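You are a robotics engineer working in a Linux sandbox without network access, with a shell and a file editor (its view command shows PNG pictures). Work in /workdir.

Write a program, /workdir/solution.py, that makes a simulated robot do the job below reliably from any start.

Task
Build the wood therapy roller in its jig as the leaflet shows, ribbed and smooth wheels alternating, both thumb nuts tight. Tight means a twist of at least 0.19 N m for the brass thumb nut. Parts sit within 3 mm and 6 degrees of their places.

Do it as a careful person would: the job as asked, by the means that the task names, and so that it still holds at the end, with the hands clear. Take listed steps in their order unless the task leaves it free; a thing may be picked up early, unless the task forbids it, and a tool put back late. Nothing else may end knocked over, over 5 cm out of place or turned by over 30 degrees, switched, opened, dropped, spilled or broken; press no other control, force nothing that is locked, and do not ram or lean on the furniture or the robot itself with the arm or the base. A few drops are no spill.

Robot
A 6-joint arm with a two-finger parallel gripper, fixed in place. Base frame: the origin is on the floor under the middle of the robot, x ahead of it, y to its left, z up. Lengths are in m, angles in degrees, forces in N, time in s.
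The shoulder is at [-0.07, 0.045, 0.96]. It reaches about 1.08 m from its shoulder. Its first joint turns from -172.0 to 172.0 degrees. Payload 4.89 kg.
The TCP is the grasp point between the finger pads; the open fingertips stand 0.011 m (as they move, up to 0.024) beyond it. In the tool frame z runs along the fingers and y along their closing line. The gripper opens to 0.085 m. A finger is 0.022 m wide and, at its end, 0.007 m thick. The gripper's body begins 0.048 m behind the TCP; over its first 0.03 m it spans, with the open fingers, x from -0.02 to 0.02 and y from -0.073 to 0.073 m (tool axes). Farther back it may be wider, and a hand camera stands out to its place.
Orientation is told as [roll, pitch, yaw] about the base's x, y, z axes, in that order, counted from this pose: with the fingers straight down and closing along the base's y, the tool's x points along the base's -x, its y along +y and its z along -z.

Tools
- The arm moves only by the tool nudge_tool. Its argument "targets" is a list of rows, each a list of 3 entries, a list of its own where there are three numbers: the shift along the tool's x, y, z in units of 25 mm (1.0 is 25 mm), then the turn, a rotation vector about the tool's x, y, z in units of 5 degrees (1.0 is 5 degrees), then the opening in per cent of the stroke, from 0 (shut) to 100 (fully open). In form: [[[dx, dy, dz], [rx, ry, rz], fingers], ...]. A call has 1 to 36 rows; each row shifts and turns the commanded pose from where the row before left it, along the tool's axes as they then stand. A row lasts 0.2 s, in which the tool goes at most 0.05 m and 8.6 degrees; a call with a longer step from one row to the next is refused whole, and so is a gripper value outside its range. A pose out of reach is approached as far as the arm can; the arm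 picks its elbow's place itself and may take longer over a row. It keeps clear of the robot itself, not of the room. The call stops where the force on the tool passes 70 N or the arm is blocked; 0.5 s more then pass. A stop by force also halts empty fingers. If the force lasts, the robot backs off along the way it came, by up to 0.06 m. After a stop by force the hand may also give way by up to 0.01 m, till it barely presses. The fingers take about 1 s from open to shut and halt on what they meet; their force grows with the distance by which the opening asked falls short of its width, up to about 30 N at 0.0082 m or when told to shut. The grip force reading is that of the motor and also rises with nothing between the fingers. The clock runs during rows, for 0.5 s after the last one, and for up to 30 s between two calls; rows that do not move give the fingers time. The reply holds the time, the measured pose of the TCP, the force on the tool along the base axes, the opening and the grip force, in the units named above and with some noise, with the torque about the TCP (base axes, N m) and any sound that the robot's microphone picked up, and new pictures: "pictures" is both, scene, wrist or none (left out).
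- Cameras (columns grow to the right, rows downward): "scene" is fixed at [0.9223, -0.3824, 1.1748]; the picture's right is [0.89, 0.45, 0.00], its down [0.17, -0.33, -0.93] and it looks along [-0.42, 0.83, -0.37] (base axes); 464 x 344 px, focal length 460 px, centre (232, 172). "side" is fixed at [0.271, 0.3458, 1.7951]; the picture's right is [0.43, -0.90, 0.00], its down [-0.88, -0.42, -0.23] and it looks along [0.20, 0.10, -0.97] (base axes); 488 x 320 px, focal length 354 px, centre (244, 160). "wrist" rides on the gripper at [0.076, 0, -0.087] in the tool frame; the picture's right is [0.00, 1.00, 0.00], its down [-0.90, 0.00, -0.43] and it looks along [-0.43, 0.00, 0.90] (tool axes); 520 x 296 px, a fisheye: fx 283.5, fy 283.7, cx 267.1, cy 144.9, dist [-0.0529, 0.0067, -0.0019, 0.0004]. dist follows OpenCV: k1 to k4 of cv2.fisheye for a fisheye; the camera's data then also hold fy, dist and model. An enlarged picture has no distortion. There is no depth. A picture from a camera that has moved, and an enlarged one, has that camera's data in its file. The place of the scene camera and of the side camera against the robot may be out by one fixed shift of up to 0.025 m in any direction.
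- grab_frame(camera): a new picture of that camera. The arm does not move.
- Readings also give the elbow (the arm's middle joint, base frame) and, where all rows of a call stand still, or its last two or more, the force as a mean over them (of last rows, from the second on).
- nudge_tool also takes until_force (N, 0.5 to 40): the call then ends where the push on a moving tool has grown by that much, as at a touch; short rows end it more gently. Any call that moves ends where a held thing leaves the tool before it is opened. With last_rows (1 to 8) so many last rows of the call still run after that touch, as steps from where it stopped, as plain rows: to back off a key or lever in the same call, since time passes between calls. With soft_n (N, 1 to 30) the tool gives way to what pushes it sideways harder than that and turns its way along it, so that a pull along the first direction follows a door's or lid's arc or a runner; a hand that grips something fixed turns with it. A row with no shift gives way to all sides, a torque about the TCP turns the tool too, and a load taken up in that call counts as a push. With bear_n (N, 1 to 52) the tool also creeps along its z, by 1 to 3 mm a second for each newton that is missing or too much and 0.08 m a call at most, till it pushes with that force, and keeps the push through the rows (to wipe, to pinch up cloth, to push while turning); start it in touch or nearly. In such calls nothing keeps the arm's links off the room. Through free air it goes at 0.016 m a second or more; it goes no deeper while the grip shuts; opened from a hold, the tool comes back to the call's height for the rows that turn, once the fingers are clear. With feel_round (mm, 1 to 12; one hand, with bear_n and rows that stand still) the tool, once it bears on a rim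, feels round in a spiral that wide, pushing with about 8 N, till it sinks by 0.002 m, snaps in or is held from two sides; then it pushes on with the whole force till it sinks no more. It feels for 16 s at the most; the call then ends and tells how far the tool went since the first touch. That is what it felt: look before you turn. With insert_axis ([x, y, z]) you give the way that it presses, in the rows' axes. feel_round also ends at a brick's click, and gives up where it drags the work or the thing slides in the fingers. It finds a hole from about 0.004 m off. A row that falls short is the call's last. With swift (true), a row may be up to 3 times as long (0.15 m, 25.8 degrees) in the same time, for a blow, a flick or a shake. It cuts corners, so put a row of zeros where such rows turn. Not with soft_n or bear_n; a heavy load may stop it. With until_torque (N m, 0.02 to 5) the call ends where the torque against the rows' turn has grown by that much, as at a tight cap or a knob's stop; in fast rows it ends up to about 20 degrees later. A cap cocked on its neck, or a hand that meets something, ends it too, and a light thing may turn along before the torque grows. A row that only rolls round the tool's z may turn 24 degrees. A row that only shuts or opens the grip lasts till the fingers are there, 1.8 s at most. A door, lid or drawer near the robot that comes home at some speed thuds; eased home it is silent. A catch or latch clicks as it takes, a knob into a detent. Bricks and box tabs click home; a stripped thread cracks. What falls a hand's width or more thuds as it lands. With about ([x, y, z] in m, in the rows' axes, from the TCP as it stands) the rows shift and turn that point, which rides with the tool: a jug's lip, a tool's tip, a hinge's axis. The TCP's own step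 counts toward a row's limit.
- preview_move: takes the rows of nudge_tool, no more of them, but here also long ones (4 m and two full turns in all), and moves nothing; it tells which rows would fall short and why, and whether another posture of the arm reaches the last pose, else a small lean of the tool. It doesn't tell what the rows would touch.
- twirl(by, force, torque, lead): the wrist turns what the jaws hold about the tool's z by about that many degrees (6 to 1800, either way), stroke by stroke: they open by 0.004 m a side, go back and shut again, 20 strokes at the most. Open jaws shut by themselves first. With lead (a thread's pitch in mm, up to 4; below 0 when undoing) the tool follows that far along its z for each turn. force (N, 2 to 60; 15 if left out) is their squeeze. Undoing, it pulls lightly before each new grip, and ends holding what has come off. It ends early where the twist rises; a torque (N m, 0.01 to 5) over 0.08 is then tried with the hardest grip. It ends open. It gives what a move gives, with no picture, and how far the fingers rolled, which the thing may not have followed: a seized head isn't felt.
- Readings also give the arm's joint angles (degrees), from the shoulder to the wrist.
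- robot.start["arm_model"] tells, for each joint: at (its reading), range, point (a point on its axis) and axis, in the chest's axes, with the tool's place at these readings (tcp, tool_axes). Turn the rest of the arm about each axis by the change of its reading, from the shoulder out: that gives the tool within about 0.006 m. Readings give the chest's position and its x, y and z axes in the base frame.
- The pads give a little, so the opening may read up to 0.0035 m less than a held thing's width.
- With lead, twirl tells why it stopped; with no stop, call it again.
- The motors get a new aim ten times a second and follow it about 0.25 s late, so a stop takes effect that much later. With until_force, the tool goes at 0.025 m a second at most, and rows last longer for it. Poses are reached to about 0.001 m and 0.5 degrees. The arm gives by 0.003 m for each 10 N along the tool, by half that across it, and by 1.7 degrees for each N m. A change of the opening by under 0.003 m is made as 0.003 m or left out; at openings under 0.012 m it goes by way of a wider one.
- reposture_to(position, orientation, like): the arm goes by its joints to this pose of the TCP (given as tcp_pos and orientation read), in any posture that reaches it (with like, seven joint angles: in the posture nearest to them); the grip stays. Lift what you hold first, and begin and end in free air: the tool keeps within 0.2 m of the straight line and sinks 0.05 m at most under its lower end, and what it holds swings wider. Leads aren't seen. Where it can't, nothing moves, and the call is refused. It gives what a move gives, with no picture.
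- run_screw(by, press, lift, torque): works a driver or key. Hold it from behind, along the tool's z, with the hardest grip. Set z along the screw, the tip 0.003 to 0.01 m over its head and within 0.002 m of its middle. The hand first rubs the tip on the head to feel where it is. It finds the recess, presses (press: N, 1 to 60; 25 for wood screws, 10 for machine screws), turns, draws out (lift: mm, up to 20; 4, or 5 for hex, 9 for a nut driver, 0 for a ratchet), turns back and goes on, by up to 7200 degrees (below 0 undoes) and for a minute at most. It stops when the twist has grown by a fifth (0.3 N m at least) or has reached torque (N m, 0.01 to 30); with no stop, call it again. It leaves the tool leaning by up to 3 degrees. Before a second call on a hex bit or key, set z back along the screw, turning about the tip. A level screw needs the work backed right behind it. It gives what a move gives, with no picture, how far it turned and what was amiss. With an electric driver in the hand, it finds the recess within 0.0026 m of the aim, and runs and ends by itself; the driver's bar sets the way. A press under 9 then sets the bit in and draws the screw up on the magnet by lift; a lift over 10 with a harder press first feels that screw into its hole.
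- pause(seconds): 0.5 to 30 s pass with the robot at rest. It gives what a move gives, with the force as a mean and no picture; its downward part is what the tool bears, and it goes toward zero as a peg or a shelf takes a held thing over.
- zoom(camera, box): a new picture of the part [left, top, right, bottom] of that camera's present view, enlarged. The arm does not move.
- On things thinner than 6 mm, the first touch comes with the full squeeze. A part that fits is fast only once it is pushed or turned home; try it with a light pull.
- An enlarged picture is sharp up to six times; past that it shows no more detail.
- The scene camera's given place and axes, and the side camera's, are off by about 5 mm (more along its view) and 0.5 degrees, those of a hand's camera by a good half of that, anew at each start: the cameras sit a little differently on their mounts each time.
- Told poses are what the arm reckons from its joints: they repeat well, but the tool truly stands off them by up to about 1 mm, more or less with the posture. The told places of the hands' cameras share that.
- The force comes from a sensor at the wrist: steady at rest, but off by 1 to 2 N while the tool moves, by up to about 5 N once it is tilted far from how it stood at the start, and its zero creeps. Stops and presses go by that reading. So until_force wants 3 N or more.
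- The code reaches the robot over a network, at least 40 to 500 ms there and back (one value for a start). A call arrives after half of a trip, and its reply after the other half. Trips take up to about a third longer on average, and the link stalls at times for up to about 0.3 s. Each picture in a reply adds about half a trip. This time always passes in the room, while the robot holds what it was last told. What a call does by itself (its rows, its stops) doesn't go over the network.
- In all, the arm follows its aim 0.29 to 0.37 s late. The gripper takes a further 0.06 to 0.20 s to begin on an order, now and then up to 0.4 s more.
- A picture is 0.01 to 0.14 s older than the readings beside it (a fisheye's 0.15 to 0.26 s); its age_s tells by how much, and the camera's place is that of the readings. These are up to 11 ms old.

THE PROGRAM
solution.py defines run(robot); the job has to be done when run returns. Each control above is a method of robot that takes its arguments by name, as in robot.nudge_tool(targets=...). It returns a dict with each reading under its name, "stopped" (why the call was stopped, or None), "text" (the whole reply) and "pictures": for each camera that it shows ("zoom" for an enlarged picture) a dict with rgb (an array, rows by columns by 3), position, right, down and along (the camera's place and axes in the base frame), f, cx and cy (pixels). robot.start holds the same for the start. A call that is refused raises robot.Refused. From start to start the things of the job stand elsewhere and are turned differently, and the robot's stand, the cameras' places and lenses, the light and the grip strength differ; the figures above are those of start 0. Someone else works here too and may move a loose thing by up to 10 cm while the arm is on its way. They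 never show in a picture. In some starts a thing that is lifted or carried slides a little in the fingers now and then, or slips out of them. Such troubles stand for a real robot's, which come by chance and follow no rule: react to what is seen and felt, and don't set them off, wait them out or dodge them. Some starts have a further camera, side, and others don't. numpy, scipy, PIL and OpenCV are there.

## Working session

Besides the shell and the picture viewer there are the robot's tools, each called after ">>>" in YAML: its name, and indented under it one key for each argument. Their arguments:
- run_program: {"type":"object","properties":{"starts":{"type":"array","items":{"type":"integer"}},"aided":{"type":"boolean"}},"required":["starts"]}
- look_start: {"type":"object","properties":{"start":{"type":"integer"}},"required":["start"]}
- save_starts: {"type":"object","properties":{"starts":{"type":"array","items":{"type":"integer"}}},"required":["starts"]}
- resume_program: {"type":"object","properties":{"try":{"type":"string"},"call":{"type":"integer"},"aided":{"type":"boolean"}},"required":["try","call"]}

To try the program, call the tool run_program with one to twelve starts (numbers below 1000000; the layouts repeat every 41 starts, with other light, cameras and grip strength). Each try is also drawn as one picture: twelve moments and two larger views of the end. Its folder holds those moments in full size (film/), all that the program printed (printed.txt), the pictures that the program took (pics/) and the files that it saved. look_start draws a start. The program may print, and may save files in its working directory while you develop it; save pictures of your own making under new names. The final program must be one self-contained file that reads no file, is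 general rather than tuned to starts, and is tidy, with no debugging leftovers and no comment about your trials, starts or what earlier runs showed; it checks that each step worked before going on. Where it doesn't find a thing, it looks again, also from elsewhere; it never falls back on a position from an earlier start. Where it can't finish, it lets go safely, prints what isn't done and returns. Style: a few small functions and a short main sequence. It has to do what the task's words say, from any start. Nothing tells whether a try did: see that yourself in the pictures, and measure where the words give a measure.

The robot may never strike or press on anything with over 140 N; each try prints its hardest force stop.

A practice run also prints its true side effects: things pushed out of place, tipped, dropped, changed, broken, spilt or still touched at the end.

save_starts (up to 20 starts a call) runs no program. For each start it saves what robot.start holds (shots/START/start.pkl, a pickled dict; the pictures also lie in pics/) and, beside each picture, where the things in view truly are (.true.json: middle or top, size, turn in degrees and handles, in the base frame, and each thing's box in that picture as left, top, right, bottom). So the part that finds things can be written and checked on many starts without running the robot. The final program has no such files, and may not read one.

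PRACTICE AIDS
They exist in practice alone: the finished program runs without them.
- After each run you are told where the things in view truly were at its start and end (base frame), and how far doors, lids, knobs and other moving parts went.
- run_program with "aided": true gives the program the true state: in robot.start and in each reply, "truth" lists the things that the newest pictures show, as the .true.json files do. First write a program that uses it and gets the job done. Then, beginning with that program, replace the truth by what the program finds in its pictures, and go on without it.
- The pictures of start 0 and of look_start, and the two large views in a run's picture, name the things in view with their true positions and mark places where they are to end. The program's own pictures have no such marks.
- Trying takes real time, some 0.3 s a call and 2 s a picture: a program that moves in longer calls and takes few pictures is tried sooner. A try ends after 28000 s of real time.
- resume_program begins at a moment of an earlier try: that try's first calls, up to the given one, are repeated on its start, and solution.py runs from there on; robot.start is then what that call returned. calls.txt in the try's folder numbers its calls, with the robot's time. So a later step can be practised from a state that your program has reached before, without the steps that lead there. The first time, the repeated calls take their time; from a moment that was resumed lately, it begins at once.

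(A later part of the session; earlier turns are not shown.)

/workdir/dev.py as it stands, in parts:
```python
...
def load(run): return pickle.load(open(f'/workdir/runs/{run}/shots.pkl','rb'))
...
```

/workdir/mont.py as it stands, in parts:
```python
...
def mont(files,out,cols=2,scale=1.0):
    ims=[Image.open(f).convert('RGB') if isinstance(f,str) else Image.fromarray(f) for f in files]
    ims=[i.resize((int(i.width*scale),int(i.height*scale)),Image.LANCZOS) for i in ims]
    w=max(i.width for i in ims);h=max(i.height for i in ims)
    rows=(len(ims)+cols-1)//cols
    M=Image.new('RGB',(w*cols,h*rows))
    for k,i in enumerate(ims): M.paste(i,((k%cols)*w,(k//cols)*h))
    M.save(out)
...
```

View /workdir/tmp/a.png

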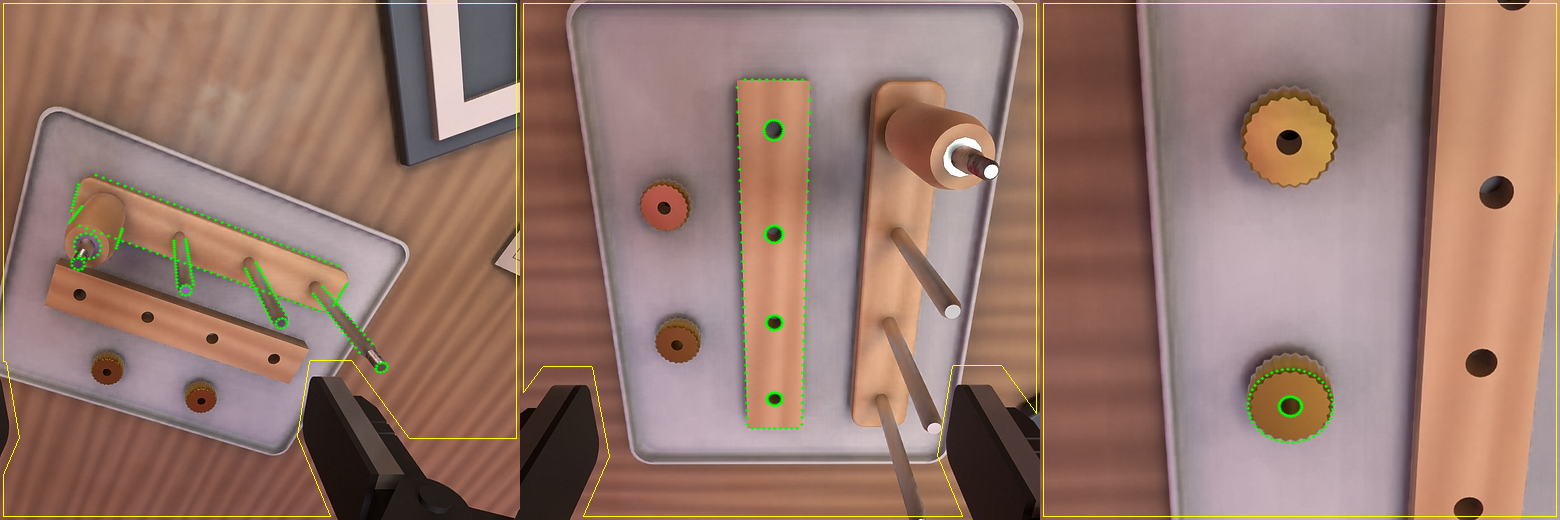

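```bash
cd /workdir && ls && cat src/a_head.py src/b_models.py src/c_vision.py
```

```text
dev.py
explib.py
fit.py
m1.py
mont.py
pics
runs
shots
solution.py
src
start0
t1.py
t2.py
t3.py
t4.py
tmp
vis.py
"""Builds the wood therapy roller in its jig: frame, four layers of wheels, side bar, thumb nuts.

Every part is found with the wrist camera by matching its edges to a model of its shape. The
camera's mounting is calibrated on the jig, and each carried part is measured again in the
fingers just before it goes into its place.
"""
import cv2
import numpy as np
from scipy.ndimage import maximum_filter
from scipy.optimize import least_squares
from scipy.spatial.transform import Rotation

# The bench and the parts, in metres. A part's origin is the middle of its underside.
BENCH, TRAY = 0.740, 0.744
JIG_FLOOR, JIG_RIM = 0.013, 0.023
BAR_LENGTH, BAR_WIDTH, BAR_HEIGHT = 0.200, 0.034, 0.014
ROD_X = (-0.078, -0.026, 0.026, 0.078)          # the first rod carries the handle
ROD_TOP = (0.121, 0.108, 0.108, 0.121)
HANDLE_TOP = 0.0945
WHEEL_RADIUS, WHEEL_HEIGHT = 0.022, 0.020
NUT_RADIUS, NUT_HEIGHT = 0.013, 0.015

UP = np.array([0.0, 0.0, 1.0])


class Failed(Exception):
    """A step cannot be finished."""


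# ---------------------------------------------------------------- geometry

def heading(yaw):
    return np.array([np.cos(np.radians(yaw)), np.sin(np.radians(yaw)), 0.0])


def nearest(angle, to, period=360):
    return (angle - to + period / 2) % period - period / 2 + to


def placed(position, yaw=0.0):
    """The 4 x 4 pose of an upright part."""
    pose = np.eye(4)
    pose[:3, :3] = Rotation.from_euler("z", yaw, degrees=True).as_matrix()
    pose[:3, 3] = position
    return pose


def changed(pose, step):
    """The pose shifted by step[:3] and turned by step[3:] (radians), in its own axes."""
    delta = np.eye(4)
    delta[:3, :3] = Rotation.from_rotvec(step[3:6]).as_matrix()
    delta[:3, 3] = step[:3]
    return pose @ delta


def carry(pose, points):
    return np.asarray(points) @ pose[:3, :3].T + pose[:3, 3]


def yaw_of(pose):
    return np.degrees(np.arctan2(pose[1, 0], pose[0, 0]))


def tilt_of(pose):
    return np.degrees(np.arccos(np.clip(pose[2, 2], -1, 1)))


# ---------------------------------------------------------------- shapes
# A shape gives, for an eye in the part's axes, rows of: a point of an edge, the edge's direction
# (the part lies to its left), and how the log colour inside exceeds that outside (zero: any way).

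BRIGHT, WOOD, ANY = np.full(3, 0.58), np.array([1.4, 0.0, -1.4]), np.zeros(3)


def edge(points, direction, look):
    return np.hstack(np.broadcast_arrays(points, direction, look))


def circle(x, z, radius, look, count=32):
    outward = np.array([heading(a) for a in np.arange(count) * 360 / count])
    return edge([x, 0, z] + radius * outward, np.cross(UP, outward), look)


def outline(length, width, top, look, eye=None, rounding=0.0):
    """A box's upper edges; seen from an eye, the foot of each side that faces it instead."""
    rows = []
    for side in range(4):
        outward, along = heading(90 * side), heading(90 * side + 90)
        depth, span = (length, width) if side % 2 == 0 else (width, length)
        middle = outward * depth / 2 + top * UP
        if eye is not None:
            ahead, height = (eye - middle) @ outward, eye[2] - top
            normal = (outward * height - UP * ahead) / np.hypot(ahead, height)
            middle[2] = rounding if ahead > 0 else top - rounding
            middle += rounding * (normal - outward)
        steps = np.linspace(-1, 1, int(span / 0.006) + 4)[:, None] * (span / 2 - 0.003 - 2 * rounding)
        rows.append(edge(middle + steps * along, along, look))
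    return np.vstack(rows)


def flanks(x, bottom, top, radius, look, eye):
    """The two sides of an upright rod."""
    across = np.cross(UP, eye - [x, 0, 0])
    across /= np.linalg.norm(across)
    axis = [x, 0, 0] + np.arange(bottom, top, 0.005)[:, None] * UP
    return np.vstack([edge(axis + side * radius * across, side * UP, look) for side in (1, -1)])


def jig_shape(eye=None):
    return np.vstack([outline(0.236, 0.068, JIG_RIM, BRIGHT), outline(0.202, 0.036, JIG_RIM, -BRIGHT)])


def holes_shape(eye=None):
    return np.vstack([circle(x, BAR_HEIGHT, 0.0046, -BRIGHT, 24) for x in ROD_X])


def bar_shape(eye=None):
    return np.vstack([outline(BAR_LENGTH, BAR_WIDTH, BAR_HEIGHT, ANY, eye), holes_shape()])


def wooden_base_shape(eye=None):
    return outline(BAR_LENGTH, BAR_WIDTH, BAR_HEIGHT, WOOD, eye, 0.0025)


def base_shape(eye=None):
    return outline(BAR_LENGTH, BAR_WIDTH, BAR_HEIGHT, ANY, eye, 0.0025)


def uprights_shape(eye):
    rods = [flanks(x, 0.022, 0.104, 0.004, ANY, eye) for x in ROD_X[1:]]
    tips = [circle(x, top, 0.0028, ANY, 10) for x, top in zip(ROD_X, ROD_TOP)]
    handle = [flanks(ROD_X[0], 0.035, 0.076, 0.014, ANY, eye), circle(ROD_X[0], HANDLE_TOP, 0.0066, ANY, 16)]
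    return np.vstack([*rods, *tips, *handle])


def frame_shape(eye):
    return np.vstack([base_shape(eye), uprights_shape(eye)])


def bore_shape(eye=None):
    return circle(0, WHEEL_HEIGHT - 0.0015, 0.0045, -BRIGHT, 48)


def wheel_shape(eye=None):
    rims = [circle(0, WHEEL_HEIGHT - 0.0015, radius, ANY, 16) for radius in (0.019, 0.0205, 0.022)]
    return np.vstack([bore_shape(), *rims])


def nut_shape(eye=None):
    return np.vstack([circle(0, NUT_HEIGHT, 0.0033, ANY), circle(0, NUT_HEIGHT, 0.0125, ANY, 48)])


# ---------------------------------------------------------------- seeing

def sample(image, pixels):
    flat = pixels.reshape(pixels.shape[0], -1, 2).astype(np.float32)
    return cv2.remap(image, flat[..., 0], flat[..., 1], cv2.INTER_LINEAR).reshape(*pixels.shape[:-1], -1)


class Shot:
    """A wrist picture, with the camera's corrected pose and a mask of what the fingers leave free."""

    def __init__(self, picture, mounting, tool, width):
        self.lens, self.tool = picture, tool
        self.told = np.eye(4)
        self.told[:3] = np.column_stack([picture[k] for k in ("right", "down", "along", "position")])
        self.mount(mounting)
        self.colour = cv2.GaussianBlur(np.log(picture["rgb"].astype(np.float32) + 12), (0, 0), 0.9)
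        self.free = np.zeros(self.colour.shape[:2], np.float32)
        self.free[3:-3, 3:-3] = 1
        gap = width / 2 - 0.001
        for side in (1, -1):
            for half, span, reach in ((0.013, (gap, gap + 0.011), (-0.02, finger_length(width) + 0.001)),
                                      (0.017, (gap, gap + 0.034), (-0.05, finger_length(width) - 0.034))):
                corners = [[x, side * y, z] for x in (-half, half) for y in span for z in reach]
                hull = cv2.convexHull(np.round(self.project(carry(tool, corners))).astype(np.int32))
                cv2.fillConvexPoly(self.free, hull, 0)

    def mount(self, mounting):
        self.pose = changed(self.told, mounting)

    def project(self, points):
        lens = self.lens
        x, y, z = np.moveaxis((points - self.pose[:3, 3]) @ self.pose[:3, :3], -1, 0)
        scale = 1 / np.maximum(z, 1e-3)
        if "dist" in lens:
            radius = np.maximum(np.hypot(x, y), 1e-9)
            angle = np.arctan2(radius, z)
            scale = angle * np.polyval([*lens["dist"][::-1], 1], angle ** 2) / radius
        return np.stack([lens["f"] * x * scale + lens["cx"] - 0.5,
                         lens.get("fy", lens["f"]) * y * scale + lens["cy"] - 0.5], -1)

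    def sees(self, points):
        return sample(self.free, self.project(points))[..., 0] > 0.99


def finger_length(width):
    """How far the fingertips stand beyond the TCP at this opening."""
    return np.sqrt(0.057 ** 2 - (width / 2 - 0.005) ** 2) - 0.0328


def grid(centre, half, step, z):
    offsets = np.arange(-round(half / step), round(half / step) + 1) * step
    x, y = np.meshgrid(centre[0] + offsets, centre[1] + offsets)
    return np.stack([x, y, np.full_like(x, z)], -1)


def slopes(shot, points, step):
    """The colour's slopes along x and y over a level grid of points, zero where it is hidden."""
    pixels = shot.project(points)
    middle = len(points) // 2
    spacing = np.linalg.norm(pixels[middle, middle + 1] - pixels[middle, middle])
    source = cv2.GaussianBlur(shot.colour, (0, 0), spacing / 2) if spacing > 1.5 else shot.colour
    flat = sample(source, pixels)
    free = cv2.erode((sample(shot.free, pixels)[..., 0] > 0.99).astype(np.float32), np.ones((3, 3)))
    return [cv2.Sobel(flat, -1, *axis) * free[..., None] / 4 for axis in ((1, 0), (0, 1))], free


def scan(shots, shape, floor, centre, half, step, yaws=(0,), count=1, apart=0.03):
    """The best places (score, pose) of a flat shape on a part that stands at the height floor."""
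    rows = shape()
    look = rows[np.abs(rows[:, 6]).argmax(), 6:]
    sign = np.sign(rows[:, 6:] @ look)
    points = grid(centre, half, step, floor + rows[0, 2])
    fields, seen = 0, 0
    for shot in shots:
        (gx, gy), free = slopes(shot, points, step)
        power = (gx ** 2 + gy ** 2).sum(2) + 0.15 ** 2
        size = np.sqrt((gx @ look) ** 2 + (gy @ look) ** 2 + 0.12 ** 2)
        fields = fields + np.array([(gx ** 2 - gy ** 2).sum(2) / power, 2 * (gx * gy).sum(2) / power,
                                    gx @ look / size, gy @ look / size], np.float32)
        seen = seen + free
    fields /= np.maximum(seen, 1)
    span = int(np.linalg.norm(rows[:, :2], axis=1).max() / step) + 2
    best, turn = np.full(points.shape[:2], -1.0), np.zeros(points.shape[:2])
    for yaw in yaws:
        cells = np.round(carry(placed([0, 0, 0], yaw), rows[:, :3]) / step).astype(int) + span
        inward = np.arctan2(rows[:, 4], rows[:, 3]) + np.radians(yaw + 90)
        weights = [(sign == 0) * np.cos(2 * inward), (sign == 0) * np.sin(2 * inward),
                   sign * np.cos(inward), sign * np.sin(inward)]
        score = 0
        for field, weight in zip(fields, weights):
            if weight.any():
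                kernel = np.zeros((2 * span + 1,) * 2, np.float32)
                np.add.at(kernel, (cells[:, 1], cells[:, 0]), weight / len(rows))
                score = score + cv2.filter2D(field, -1, kernel, borderType=cv2.BORDER_CONSTANT)
        turn[score > best] = yaw
        best = np.maximum(best, score)
    peaks = np.argwhere((best == maximum_filter(best, int(apart / step) * 2 + 1)) & (best > 0.05))
    peaks = sorted(map(tuple, peaks), key=lambda cell: -best[cell])[:count]
    return [(best[cell], placed([*points[cell][:2], floor], turn[cell])) for cell in peaks]


def find_edges(shot, shape, pose, reach):
    """Looks across the shape's edges in the picture, as far as reach (m).

    Gives the model points that found an edge, those edges' pixels and normals, the size of a pixel
    at each, and how many points were in view.
    """
    rows = shape(carry(np.linalg.inv(pose), shot.pose[:3, 3]))
    rows = rows[shot.sees(carry(pose, rows[:, :3]))]
    if not len(rows):
        return np.zeros((0, 3)), np.zeros((0, 2)), np.zeros((0, 2)), np.zeros(0), 0
    points = carry(pose, rows[:, :3])
    pixels = shot.project(points)
    along = shot.project(carry(pose, rows[:, :3] + 1e-4 * rows[:, 3:6])) - pixels
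    normals = along[:, ::-1] * [-1, 1] / np.linalg.norm(along, axis=1, keepdims=True)
    size = np.linalg.norm(points - shot.pose[:3, 3], axis=1) / shot.lens["f"]
    limit = max(reach / np.median(size), 1.5)
    offsets = np.arange(-np.ceil(limit) - 1.5, np.ceil(limit) + 1.6, 0.5)
    profile = sample(shot.colour, pixels[:, None] + offsets[:, None] * normals[:, None])
    fall, offsets = profile[:, :-4] - profile[:, 4:], offsets[2:-2]
    strength = np.where(rows[:, 6:7] != 0, np.einsum("nkc,nc->nk", fall, rows[:, 6:]), np.linalg.norm(fall, axis=2))
    before, here, after = strength[:, :-2], strength[:, 1:-1], strength[:, 2:]
    merit = np.sqrt(np.maximum(here, 0)) * np.exp(-0.5 * (offsets[1:-1] / limit) ** 2)
    merit *= (here >= before) & (here >= after) & (here > 0.07)
    cell = np.arange(len(rows)), merit.argmax(1)
    bend = np.minimum(before[cell] - 2 * here[cell] + after[cell], -1e-6)
    offset = offsets[1:-1][cell[1]] + 0.25 * (before[cell] - after[cell]) / bend
    hit = merit[cell] > 0
    return rows[hit, :3], (pixels + offset[:, None] * normals)[hit], normals[hit], size[hit], len(rows)


def misfit(shot, pose, edges):
    points, pixels, normals, size, _ = edges
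    return ((shot.project(carry(pose, points)) - pixels) * normals).sum(1) * size


def fit(shots, shape, pose, spread, reach=0.003, mounting=None):
    """Refines a pose on the shape's edges; gives the pose and the share of its edges that are there.

    spread tells how far the pose may be off: x, y, z in mm, then three turns in degrees. With
    mounting, that array is refined as well, in place.
    """
    spread = np.array([*spread, *([4, 4, 5, 0.4, 0.4, 0.4] if mounting is not None else [])], float)
    spread *= np.resize([1e-3] * 3 + [np.pi / 180] * 3, len(spread))

    def guess(x):
        if mounting is not None:
            mounting[:] = (x * spread)[6:]
            for shot in shots:
                shot.mount(mounting)
        return changed(pose, x * spread)

    x = np.zeros(len(spread))
    for reach in np.geomspace(reach, 0.0006, 4):
        found = [find_edges(shot, shape, guess(x), reach) for shot in shots]
        scales = [np.maximum(reach / 4, edges[3] / 2) for edges in found]

        def errors(x):
            now = guess(x)
            gaps = np.concatenate([misfit(s, now, e) / scale for s, e, scale in zip(shots, found, scales)])
            return np.concatenate([np.sign(gaps) * np.sqrt(np.log1p(gaps ** 2)), x])

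        x = least_squares(errors, x, max_nfev=12, diff_step=None).x
    best = guess(x)
    close = sum((np.abs(misfit(s, best, e)) < np.maximum(0.0004, 0.7 * e[3])).sum() for s, e in zip(shots, found))
    return best, close / max(sum(edges[4] for edges in found), len(shape(UP)) * 0.4)
```

```bash
cd /workdir && cat explib.py && cat m1.py && cat dev.py && cat t3.py && cat mont.py && nproc && free -g
```

```text
import numpy as np, pickle, time
from scipy.spatial.transform import Rotation as Rot
DOWN=np.diag([-1.,1.,-1.])
def pose(r):
    return np.array(r['tcp_pos'],float), Rot.from_euler('xyz',r['orientation'],degrees=True).as_matrix()@DOWN
def ori(yaw,tilt=0):
    return Rot.from_euler('z',yaw,degrees=True).as_matrix()@Rot.from_euler('y',-tilt,degrees=True).as_matrix()@DOWN
class A:
    def __init__(s,robot):
        s.robot=robot; s.r=robot.start; s.g=100.; s.shots=[]; s.cmd=pose(s.r)
    def rows(s,p,R,step=0.04,turn=8,frm=None):
        p0,R0=frm or s.cmd
        rv=Rot.from_matrix(R0.T@R).as_rotvec()
        n=int(max(1,np.ceil(np.linalg.norm(p-p0)/step),np.ceil(np.degrees(np.linalg.norm(rv))/turn)))
        out=[];Rc=R0
        for i in range(n):
            out.append([(Rc.T@(p-p0)/n/0.025).tolist(),(np.degrees(rv)/n/5).tolist(),s.g])
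            Rc=Rc@Rot.from_rotvec(rv/n).as_matrix()
        return out
    def call(s,rows,**k):
        s.r=s.robot.nudge_tool(targets=rows,**k); return s.r
    def go(s,p,R,step=0.04,turn=8,hold=1,**k):
        p=np.array(p,float)
        rows=s.rows(p,R,step,turn)+[[[0,0,0],[0,0,0],s.g]]*hold
        for i in range(0,len(rows),36):
            s.call(rows[i:i+36],**k)
            if s.r['stopped']: break
        q,Q=pose(s.r)
        s.cmd=(q,Q) if s.r['stopped'] or np.linalg.norm(q-p)>0.006 or 'bear_n' in k or 'soft_n' in k else (p,R)
        log('go t=%.1f'%s.r['clock'],p.round(4),'err',((q-p)*1000).round(1),np.degrees(Rot.from_matrix(Q@R.T).as_rotvec()).round(2),s.r['stopped'],s.r['force'],s.r['wrist_torque'],s.r['grip_width'])
    def grip(s,g):
        s.g=g; s.call([[[0,0,0],[0,0,0],g]]); log('grip',g,s.r['grip_width'],s.r['gripper_force'],s.r['force'],s.r['clock'])
    def keep(s,r,tag):
        for k,v in r['pictures'].items():
            s.shots.append(dict(v,tag=tag,cam=k,pose=pose(s.r),truth=r.get('truth')))
    def save(s): pickle.dump(s.shots,open('shots.pkl','wb'))
    def snap(s,tag='',cam='wrist'):
        r=s.robot.grab_frame(camera=cam); s.keep(r,tag); return r
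    def zoom(s,box,tag='',cam='wrist'):
        r=s.robot.zoom(camera=cam,box=box); s.keep(r,tag); return r
def thing(r,name): return [t for t in r['truth'] if t['name']==name]
def u(yaw): return np.array([np.cos(np.radians(yaw)),np.sin(np.radians(yaw)),0])
Z=np.array([0,0,1.])

    
def zoom_at(a,X,rad,tag):
    p,R=pose(a.r); c=(np.array(X)-p)@R-[0.076,0,-0.087]
    c=np.array([[0,1,0],[-.902,0,-.431],[-.431,0,.902]])@c
    t=np.arctan2(np.hypot(c[0],c[1]),c[2]); q=283.5*t*(1-.053*t*t)*c[:2]/np.hypot(c[0],c[1])+[267,145]
    h=283.5*rad/np.linalg.norm(c)
    box=[int(max(0,q[0]-h)),int(max(0,q[1]-h)),int(min(520,q[0]+h)),int(min(296,q[1]+h))]
    return a.zoom(box,tag)
def log(*a):
    with open('log.txt','a') as f: print(*a,file=f)
def run(robot):
    a=A(robot); s=robot.start
    def go(p,R,**k):
        a.cmd=pose(a.r); a.go(p,R,**k)
        if a.r['stopped']: log('   STOP',a.r['stopped'])
    def fine(p,R):
        go(p,R)
        for i in range(2):
            if np.linalg.norm((pose(a.r)[0]-p)[:2])>0.0006: go(p,R)
    def T(n): return [(t['centre'],t['yaw'],t['tilt']) for t in a.snap('t','side')['truth'] if n in t['name']]
    c=np.array([0.7474,0.2600,0]); y=41.7; J=np.array([0.6358,0.4612,0]); jy=-7.83
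    g=c-0.026*u(y); top=0.852
    a.g=45
    go(g+0.95*Z,ori(y)); fine(g+0.90*Z,ori(y)); fine(g+(top-0.012)*Z,ori(y))
    a.zoom([130,0,400,296],'pre'); a.grip(0); a.zoom([130,0,400,296],'hand')
    go(g+(top+0.03)*Z,ori(y),step=0.01); log(robot.pause(seconds=1)['text']); a.zoom([130,0,400,296],'hand'); log(T('frame'))
    d=J-0.026*u(jy)
    go(d+(top+0.03)*Z,ori(jy),step=0.02,turn=5); fine(d+(top+0.012)*Z,ori(jy)); a.zoom([130,0,400,296],'hand'); a.snap('hand'); log(T('frame'))
    go(d+(top-0.012)*Z,ori(jy),until_force=5); log(a.r['text']); a.zoom([130,0,400,296],'hand')
    a.grip(45); go(d+0.95*Z,ori(jy)); log(T('frame'),T('jig')); a.zoom([130,0,400,296],'placed')
    for w,k in (([0.37,0.52,0.754],-0.026),([0.422,0.572,0.754],0.026),([0.317,0.572,0.754],0.078)):
        w=np.array(w); a.g=72
        go([*w[:2],0.95],ori(45)); go(w+0.07*Z,ori(45)); zoom_at(a,w,0.045,'wpre'); go(w+0.04*Z,ori(45)); go(w+0.016*Z,ori(45),until_force=5)
        a.zoom([190,110,344,264],'wopen'); a.grip(0); a.zoom([190,110,344,264],'whand')
        go([*w[:2],0.93],ori(45)); d=J+k*u(jy); go(d+0.93*Z,ori(jy)); fine(d+0.91*Z,ori(jy)); a.zoom([190,110,344,264],'whand')
        go(d+0.84*Z,ori(jy),until_force=5); log(a.r['text']); a.zoom([190,110,344,264],'won'); a.grip(70); log(a.r['text']); go(d+0.93*Z,ori(jy)); a.zoom([160,50,374,264],'wdone')
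    a.save()
import glob,pickle,time
exec(''.join(open(f).read() for f in sorted(glob.glob('/workdir/src/[a-e]_*.py'))))
from mont import mont
np.set_printoptions(precision=2,suppress=True,linewidth=170)
def old(s,mounting=np.zeros(6),width=0.085):
    T=np.eye(4);T[:3,3],T[:3,:3]=s['pose']; return Shot(s,mounting,T,width)
def load(run): return pickle.load(open(f'/workdir/runs/{run}/shots.pkl','rb'))
def things(S):
    d={}
    for s in S:
        for t in s['truth'] or []: d[(t['name'],tuple(t['centre']))]=t
    return list(d.values())
def draw(shot,shape=None,pose=None):
    im=shot.lens['rgb'].copy(); 
    cs,_=cv2.findContours(shot.free.astype(np.uint8),cv2.RETR_LIST,cv2.CHAIN_APPROX_SIMPLE); cv2.drawContours(im,cs,-1,(255,255,0),1)
    if shape:
        r=shape(carry(np.linalg.inv(pose),shot.pose[:3,3]))
        for q in shot.project(carry(pose,r[:,:3])): cv2.circle(im,(int(round(q[0]*16)),int(round(q[1]*16))),14,(0,255,0),-1,cv2.LINE_AA,4)
    return im
from dev import *
ims=[]
def rel(p,t): return (p[:2,3]-t['centre'][:2])*1e3, round(p[2,3]*1e3-t['foot_top_z'][0]*1e3,2), round(nearest(yaw_of(p)-t['yaw'],0),2), round(tilt_of(p),2)
for st in (0,1,2,3,7,10,12,16):
    S=load(f'005_start{st}'); T=things(S); tr=lambda n:[t for t in T if t['name']==n][0]
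    V=[old(s) for s in S if s['tag']=='survey']
    t=time.time()
    s,p=scan(V,jig_shape,BENCH,(0.65,0.45),0.5,0.002,range(0,180,2))[0]
    m=np.zeros(6); J=[old(s) for s in S if s['tag']=='jig']
    p,q=fit(V+J,jig_shape,p,(5,5,0.01,0.01,0.01,3),0.008,m)
    print(st,'jig',*rel(p,tr('roller jig')),round(q,2),m[:3]*1e3,np.degrees(m[3:]),'%.1fs'%(time.time()-t)); t=time.time()
    C=scan(V,wooden_base_shape,TRAY,(0.65,0.45),0.5,0.002,range(0,180,2),5,0.02)
    R=[]
    for s,p in C:
        for f in (0,np.pi):
            p2,q=fit(V,frame_shape,changed(p,[0,0,0,0,0,f]),(4,4,2,0.1,0.1,2),0.005); R.append((q,s,p2))
    R.sort(key=lambda r:-r[0])
    print('  frame cands',' '.join('%.2f(%.2f)%s'%(q,s,'*' if np.linalg.norm(p[:2,3]-tr('roller frame')['centre'][:2])<0.005 else '') for q,s,p in R[:5]),*rel(R[0][2],tr('roller frame')),'%.1fs'%(time.time()-t))
    F=[old(s,m) for s in S if s['tag']=='frame']
    for G in (F,F[:1],F[1:]):
        p,q=fit(G,frame_shape,R[0][2],(4,4,3,0.1,0.1,2),0.003); print('  frame',*rel(p,tr('roller frame')),round(q,2),end='')
    ims.append(draw(F[1],frame_shape,p)); print()
    C=scan(V,bar_shape,TRAY,(0.85,0.25),0.2,0.0015,range(0,180,2),3,0.02)
    B=[old(s,m) for s in S if s['tag']=='bar']
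    p,q=fit(B,bar_shape,C[0][1],(4,4,3,0.1,0.1,2),0.003); print('  bar',[round(float(c[0]),2) for c in C],*rel(p,tr('side bar')),round(q,2))
    ims.append(draw(B[0],bar_shape,p))
    C=scan(V,nut_shape,TRAY,(0.65,0.45),0.5,0.001,count=4,apart=0.015); N=[old(s,m) for s in S if s['tag']=='nuts']
    print('  nuts',[round(float(c[0]),2) for c in C],end='')
    for s,p in C[:2]:
        s,p=scan(N,nut_shape,TRAY,p[:2,3],0.03,0.0004)[0]; p,q=fit(N,nut_shape,p,(2,2,3,.1,.1,.1),0.001); print(' %.2f'%s,*rel(p,tr('brass thumb nut'))[:2],round(q,2),end='')
    ims.append(draw(N[0],nut_shape,p))
    C=scan(V,wheel_shape,0.743,(0.65,0.45),0.5,0.0015,count=14,apart=0.02); print('\n  wheels',[round(float(c[0]),2) for c in C[9:]],end='')
    ws=sorted([t for t in S[-3]['truth'] if 'wheel' in t['name']],key=lambda t:t['centre'][2])
    for s,w in zip(S[-2:],(ws[0],ws[-1])):
        W=[old(s,m)]; s,p=scan(W,bore_shape,0.742,w['centre'],0.03,0.0004)[0]; p,q=fit(W,bore_shape,p,(3,3,4,.1,.1,.1),0.001); print(' %.2f'%s,*rel(p,w)[:2],round(q,2),end='')
    print()
mont(ims[:3],'tmp/a.png',3)
import sys
from PIL import Image
def mont(files,out,cols=2,scale=1.0):
    ims=[Image.open(f).convert('RGB') if isinstance(f,str) else Image.fromarray(f) for f in files]
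    ims=[i.resize((int(i.width*scale),int(i.height*scale)),Image.LANCZOS) for i in ims]
    w=max(i.width for i in ims);h=max(i.height for i in ims)
    rows=(len(ims)+cols-1)//cols
    M=Image.new('RGB',(w*cols,h*rows))
    for k,i in enumerate(ims): M.paste(i,((k%cols)*w,(k//cols)*h))
    M.save(out)
if __name__=='__main__':
    mont(sys.argv[4:],sys.argv[1],int(sys.argv[2]),float(sys.argv[3]))
2
               total        used        free      shared  buff/cache   available
Mem:               3           0           3           0           0           3
Swap:              0           0           0
```

View /workdir/start0/pics/000_scene.png

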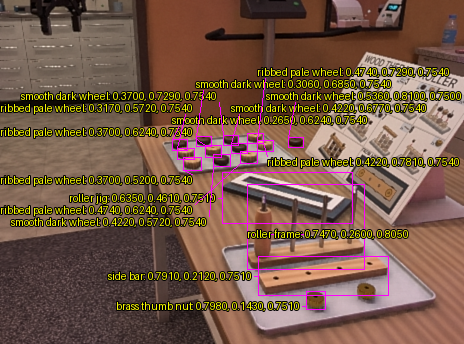

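```bash
cd /workdir && ls runs runs/007_start0 runs/007_start0/* | head -80; cat runs/007_start0/log.txt | cut -c1-260 | head -80; cat t4.py
```

```text
runs/007_start0/calls.txt
runs/007_start0/film.png
runs/007_start0/log.txt
runs/007_start0/printed.txt
runs/007_start0/shots.pkl
runs/007_start0/solution.py

runs:
002_start0
003_start0
004_start0
005_start0
005_start1
005_start10
005_start12
005_start16
005_start2
005_start3
005_start7
006_start0
007_start0

runs/007_start0:
calls.txt
film
film.png
log.txt
pics
printed.txt
shots.pkl
solution.py

runs/007_start0/film:
00_0s.png
01_13s.png
02_18s.png
03_30s.png
04_41s.png
05_52s.png
06_58s.png
07_72s.png
08_84s.png
09_96s.png
10_101s.png
11_112s.png

runs/007_start0/pics:
000_scene.json
000_scene.png
000_side.json
000_side.png
000_wrist.json
000_wrist.png
007_zoom.json
007_zoom.png
010_zoom.json
010_zoom.png
013_zoom.json
013_zoom.png
014_side.json
014_side.png
020_zoom.json
020_zoom.png
021_wrist.json
021_wrist.png
022_side.json
022_side.png
024_zoom.json
024_zoom.png
028_side.json
028_side.png
029_side.json
029_side.png
030_zoom.json
030_zoom.png
034_zoom.json
034_zoom.png
038_zoom.json
038_zoom.png
040_zoom.json
go t=4.6 [0.728  0.2427 0.95  ] err [ 0.3  0.6 -0.2] [0.08 0.21 0.3 ] None [-0.4, 0.0, 0.3] [-0.01, -0.06, 0.0] 0.0384
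go t=6.1 [0.728  0.2427 0.9   ] err [ 0.1 -0.8 -0.7] [ 0.07  0.07 -0.2 ] None [-0.5, -0.1, 0.4] [0.0, -0.09, 0.01] 0.0384
go t=7.4 [0.728  0.2427 0.9   ] err [-0.4  0.3  0.8] [ 0.07  0.07 -0.2 ] None [-0.3, 0.0, 0.0] [0.0, -0.07, -0.01] 0.0384
go t=9.0 [0.728  0.2427 0.84  ] err [ 0.7  0.5 -0.9] [-0.36 -0.05  0.3 ] None [-0.2, -0.1, 0.2] [0.0, -0.04, -0.01] 0.0384
go t=10.3 [0.728  0.2427 0.84  ] err [0.  0.1 0.5] [ 0.15  0.13 -0.2 ] None [0.0, 0.0, -0.1] [0.01, -0.02, -0.04] 0.0384
grip 0 0.008 29.9 [0.3, 0.1, -0.3] 12.7
go t=15.4 [0.728  0.2427 0.882 ] err [ 0.2 -0.   0.4] [ 0.01  0.14 -0.2 ] None [0.0, 0.0, -2.7] [0.0, -0.02, -0.04] 0.008
clock: 17.2
tcp_pos: [0.7282, 0.2427, 0.8823]
orientation: [0.1, 0.0, 41.5]
force: [-0.2, 0.0, -2.5]
mean force: [0.12, 0.01, -2.62]
wrist_torque: [-0.01, -0.04, -0.05]
grip_width: 0.008
gripper_force: 30.0
joint angles: [9.1, 36.0, 0.0, 81.2, 117.1, 89.9, -32.4]
elbow: [0.3059, 0.046, 1.3039]
chest position: [0.0001, 0.0, 0.9599]
chest axes: [[1.0, 0.0, -0.0001], [0.0, 1.0, 0.0], [0.0001, 0.0, 1.0]]
[([0.747, 0.26, 0.846], 42.0, 1)]
go t=22.0 [0.61   0.4647 0.882 ] err [-1.2 -0.3 -1.2] [0.01 0.1  0.53] None [-0.2, 0.4, -1.9] [-0.05, -0.05, -0.02] 0.008
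go t=23.3 [0.61   0.4647 0.864 ] err [ 0.1 -1.1  0.8] [0.01 0.1  0.13] None [0.2, 0.0, 0.4] [0.01, -0.03, 0.0] 0.008
go t=24.7 [0.61   0.4647 0.864 ] err [-0.1 -0.   0.4] [-0.42 -0.14 -0.37] None [0.6, 0.3, 2.9] [-0.04, 0.04, 0.02] 0.008
[([0.636, 0.461, 0.824], -6.0, 0)]
go t=27.6 [0.61   0.4647 0.84  ] err [-0.4 -0.  24.2] [-0.42 -0.14 -0.47] stopped in row 1: the force on the tool changed by as much as was asked; the commanded pose now lies on the row's line, as far along as the tool got [0.1, 0.4, 0.6] [-0.03, 0.09, -0.02] 
   STOP stopped in row 1: the force on the tool changed by as much as was asked; the commanded pose now lies on the row's line, as far along as the tool got
clock: 27.6
tcp_pos: [0.6096, 0.4647, 0.8642]
orientation: [-0.4, -0.2, -8.3]
force: [0.1, 0.4, 0.6]
wrist_torque: [-0.03, 0.09, -0.02]
grip_width: 0.008
gripper_force: 29.5
joint angles: [29.6, 38.3, 0.0, 80.2, 118.3, 90.4, 37.9]
elbow: [0.2851, 0.136, 1.2942]
joints allow a turn about the tool's z of: [130.0, -210.0]
chest position: [0.0001, 0.0, 0.9599]
chest axes: [[1.0, 0.0, 0.0], [0.0, 1.0, 0.0], [0.0, 0.0, 1.0]]
stopped in row 1: the force on the tool changed by as much as was asked; the commanded pose now lies on the row's line, as far along as the tool got
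grip 45 0.0384 0.1 [0.7, 0.2, 0.2] 29.7
go t=31.4 [0.61   0.4647 0.95  ] err [-0.2  0.3  0.4] [ 0.1  -0.01  0.13] None [0.0, 0.0, 0.2] [-0.02, 0.0, -0.02] 0.0384
[([0.636, 0.461, 0.824], -6.0, 0)] [([0.635, 0.461, 0.751], 172.0, 0)]
go t=35.5 [0.37 0.52 0.95] err [-0.3 -0.4  0.2] [-0.    0.14  0.1 ] None [-0.3, -0.2, 0.4] [0.04, -0.06, -0.01] 0.0612
go t=37.4 [0.37  0.52  0.824] err [ 0.9  0.1 -0.2] [ 0.14 -0.14 -0.  ] None [-0.4, -0.1, -0.1] [0.0, -0.09, -0.01] 0.0612
go t=39.2 [0.37  0.52  0.794] err [0.  0.  0.1] [0. 0. 0.] None [-0.7, 0.0, 0.3] [0.0, -0.12, -0.02] 0.0612
go t=41.3 [0.37 0.52 0.77] err [0.  0.2 0.4] [0. 0. 0.] None [0.1, 0.4, 0.2] [-0.06, -0.01, 0.01] 0.0612
grip 0 0.044 29.7 [-0.3, -0.1, 0.1] 44.1
go t=46.6 [0.37 0.52 0.93] err [ 0.  -0.2  0. ] [0. 0. 0.] None [-0.5, 0.4, -0.3] [-0.07, -0.06, -0.02] 0.044
go t=49.1 [0.61   0.4647 0.93  ] err [ 0.4  0.4 -0.5] [ 0.14  0.28 -0.07] None [-0.3, 0.2, 0.2] [-0.04, -0.06, -0.02] 0.044
go t=50.5 [0.61   0.4647 0.91  ] err [-0.5 -0.3 -0.1] [-0.05 -0.4  -0.07] None [-0.2, 0.2, -0.3] [-0.04, -0.05, 0.01] 0.044
go t=51.8 [0.61   0.4647 0.91  ] err [ 0.5  0.4 -0.1] [-0.28  0.14 -0.07] None [-0.5, 0.0, -0.6] [0.01, -0.09, -0.01] 0.044
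go t=56.2 [0.61   0.4647 0.84  ] err [-0.6  0.5  0.4] [ 0.4  -0.05 -0.07] None [-0.4, -0.1, 0.1] [-0.04, -0.11, 0.0] 0.044
clock: 56.2
tcp_pos: [0.6094, 0.4652, 0.8404]
orientation: [0.4, 0.0, -7.9]
force: [-0.4, -0.1, 0.1]
wrist_torque: [-0.04, -0.11, 0.0]
grip_width: 0.044
gripper_force: 29.6
joint angles: [29.4, 39.8, 0.0, 81.7, 121.7, 89.7, 37.3]
elbow: [0.2931, 0.1403, 1.2869]
joints allow a turn about the tool's z of: [130.0, -210.0]
chest position: [0.0001, 0.0, 0.9599]
chest axes: [[1.0, 0.0, 0.0], [0.0, 1.0, 0.0], [0.0, 0.0, 1.0]]
grip 70 0.0601 0.0 [-0.9, 0.1, -0.3] 58.3
clock: 58.3
tcp_pos: [0.6094, 0.4652, 0.8404]
orientation: [0.4, 0.0, -7.9]
force: [-0.9, 0.1, -0.3]
mean force: [-0.72, 0.23, -0.04]
wrist_torque: [-0.04, -0.16, 0.0]
grip_width: 0.0601
gripper_force: 0.0
joint angles: [29.4, 39.8, 0.0, 81.7, 121.7, 89.7, 37.3]
elbow: [0.2931, 0.1403, 1.2869]
joints allow a turn about the tool's z of: [130.0, -210.0]
chest position: [0.0001, 0.0, 0.9599]
chest axes: [[1.0, 0.0, 0.0], [0.0, 1.0, 0.0], [0.0, 0.0, 1.0]]
go t=60.0 [0.61   0.4647 0.93  ] err [ 0.4 -0.2 -0.1] [-0.21 -0.07 -0.07] None [0.0, 0.3, -0.6] [-0.05, -0.02, -0.02] 0.0601
go t=63.1 [0.422 0.572 0.95 ] err [-1.1 -0.5  0.2] [-0.    0.28  0.3 ] None [-0.4, -0.1, -0.2] [0.03, -0.09, -0.01] 0.0601
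import cv2,numpy as np
from mont import mont
ref=cv2.imread('shots/2/pics/000_scene.png')
ref=cv2.imread('shots/9/pics/000_side.png')
up=lambda i: cv2.resize(i,None,fx=3,fy=3,interpolation=cv2.INTER_CUBIC)
ref=up(ref)
quad=np.float32([[283,-28],[445,72],[372,152],[252,58]])*3
m=np.zeros(ref.shape[:2],np.uint8); cv2.fillConvexPoly(m,quad.astype(np.int32),255)
H0=cv2.getPerspectiveTransform(quad,np.float32([[0,0],[380,0],[380,270],[0,270]]))
s=cv2.SIFT_create(); k0,d0=s.detectAndCompute(ref,m); out=[]
for i in range(20):
    best=None
    for c in ('side','scene'):
        im=up(cv2.imread(f'shots/{i}/pics/000_{c}.png')); k,d=s.detectAndCompute(im,None)
        ms=[a for a,b in cv2.BFMatcher().knnMatch(d0,d,k=2) if a.distance<0.8*b.distance]
        if len(ms)<8: continue
        H,ok=cv2.findHomography(np.float32([k[a.trainIdx].pt for a in ms]),np.float32([k0[a.queryIdx].pt for a in ms]),cv2.RANSAC,4)
        if H is not None and (best is None or ok.sum()>best[0]): best=(ok.sum(),cv2.warpPerspective(im,H0@H,(380,270)))
    out.append(best[1][...,::-1].copy())
mont(out,'tmp/a.png',5,1)
```

```bash
cd /workdir && cat > t5.py <<'E'
from dev import *
S=load('007_start0'); ims=[]
for s in S:
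    if s['cam']!='zoom': continue
    print(s['tag'],s['pose'][0],s['f'],s['rgb'].shape,[ (t['name'],t['centre'],t['tilt']) for t in (s['truth'] or []) if s['tag'] in('whand','won') and t['centre'][2]>0.76][:3])
    if s['tag'] in('whand','won','wdone','wpre'): ims.append(s['rgb'])
mont(ims[:10],'tmp/a.png',5,0.6)
E
python t5.py
```

```text
pre [0.73 0.24 0.84] 395.5 (520, 520, 3) []
hand [0.73 0.24 0.84] 395.5 (520, 520, 3) []
hand [0.73 0.24 0.88] 395.5 (520, 520, 3) []
hand [0.61 0.46 0.86] 395.5 (520, 520, 3) []
hand [0.61 0.46 0.86] 395.5 (520, 520, 3) []
placed [0.61 0.47 0.95] 395.5 (520, 520, 3) []
wpre [0.37 0.52 0.82] 949.6 (520, 520, 3) []
wopen [0.37 0.52 0.77] 862.2 (520, 520, 3) []
whand [0.37 0.52 0.77] 862.2 (520, 520, 3) [('roller frame', [0.636, 0.461, 0.824], 0)]
whand [0.61 0.47 0.91] 862.2 (520, 520, 3) [('roller frame', [0.636, 0.461, 0.824], 0), ('ribbed pale wheel', [0.61, 0.465, 0.894], 0)]
won [0.61 0.47 0.84] 862.2 (520, 520, 3) [('roller frame', [0.635, 0.462, 0.824], 1), ('ribbed pale wheel', [0.609, 0.465, 0.824], 0)]
wdone [0.61 0.46 0.93] 601.5 (520, 520, 3) []
wpre [0.42 0.57 0.82] 957.1 (520, 520, 3) []
wopen [0.42 0.57 0.77] 862.2 (520, 520, 3) []
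whand [0.42 0.57 0.77] 862.2 (520, 520, 3) [('roller frame', [0.636, 0.461, 0.824], 0), ('ribbed pale wheel', [0.61, 0.463, 0.787], 0)]
whand [0.66 0.46 0.91] 862.2 (520, 520, 3) [('roller frame', [0.636, 0.461, 0.824], 0), ('ribbed pale wheel', [0.61, 0.463, 0.787], 0), ('smooth dark wheel', [0.661, 0.457, 0.894], 1)]
won [0.66 0.46 0.84] 862.2 (520, 520, 3) [('roller frame', [0.635, 0.461, 0.824], 0), ('ribbed pale wheel', [0.61, 0.463, 0.787], 0), ('smooth dark wheel', [0.661, 0.457, 0.823], 0)]
wdone [0.66 0.46 0.93] 601.5 (520, 520, 3) []
wpre [0.32 0.57 0.82] 948.8 (520, 520, 3) []
wopen [0.32 0.57 0.77] 862.2 (520, 520, 3) []
whand [0.32 0.57 0.77] 862.2 (520, 520, 3) [('roller frame', [0.635, 0.461, 0.824], 0), ('ribbed pale wheel', [0.61, 0.463, 0.787], 0), ('smooth dark wheel', [0.662, 0.458, 0.787], 0)]
whand [0.71 0.45 0.91] 862.2 (520, 520, 3) [('roller frame', [0.635, 0.461, 0.824], 0), ('ribbed pale wheel', [0.61, 0.463, 0.787], 0), ('smooth dark wheel', [0.662, 0.458, 0.787], 0)]
won [0.71 0.45 0.91] 862.2 (520, 520, 3) [('roller frame', [0.635, 0.461, 0.824], 0), ('ribbed pale wheel', [0.61, 0.463, 0.787], 0), ('smooth dark wheel', [0.662, 0.458, 0.787], 0)]
wdone [0.71 0.45 0.93] 601.5 (520, 520, 3) []
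```

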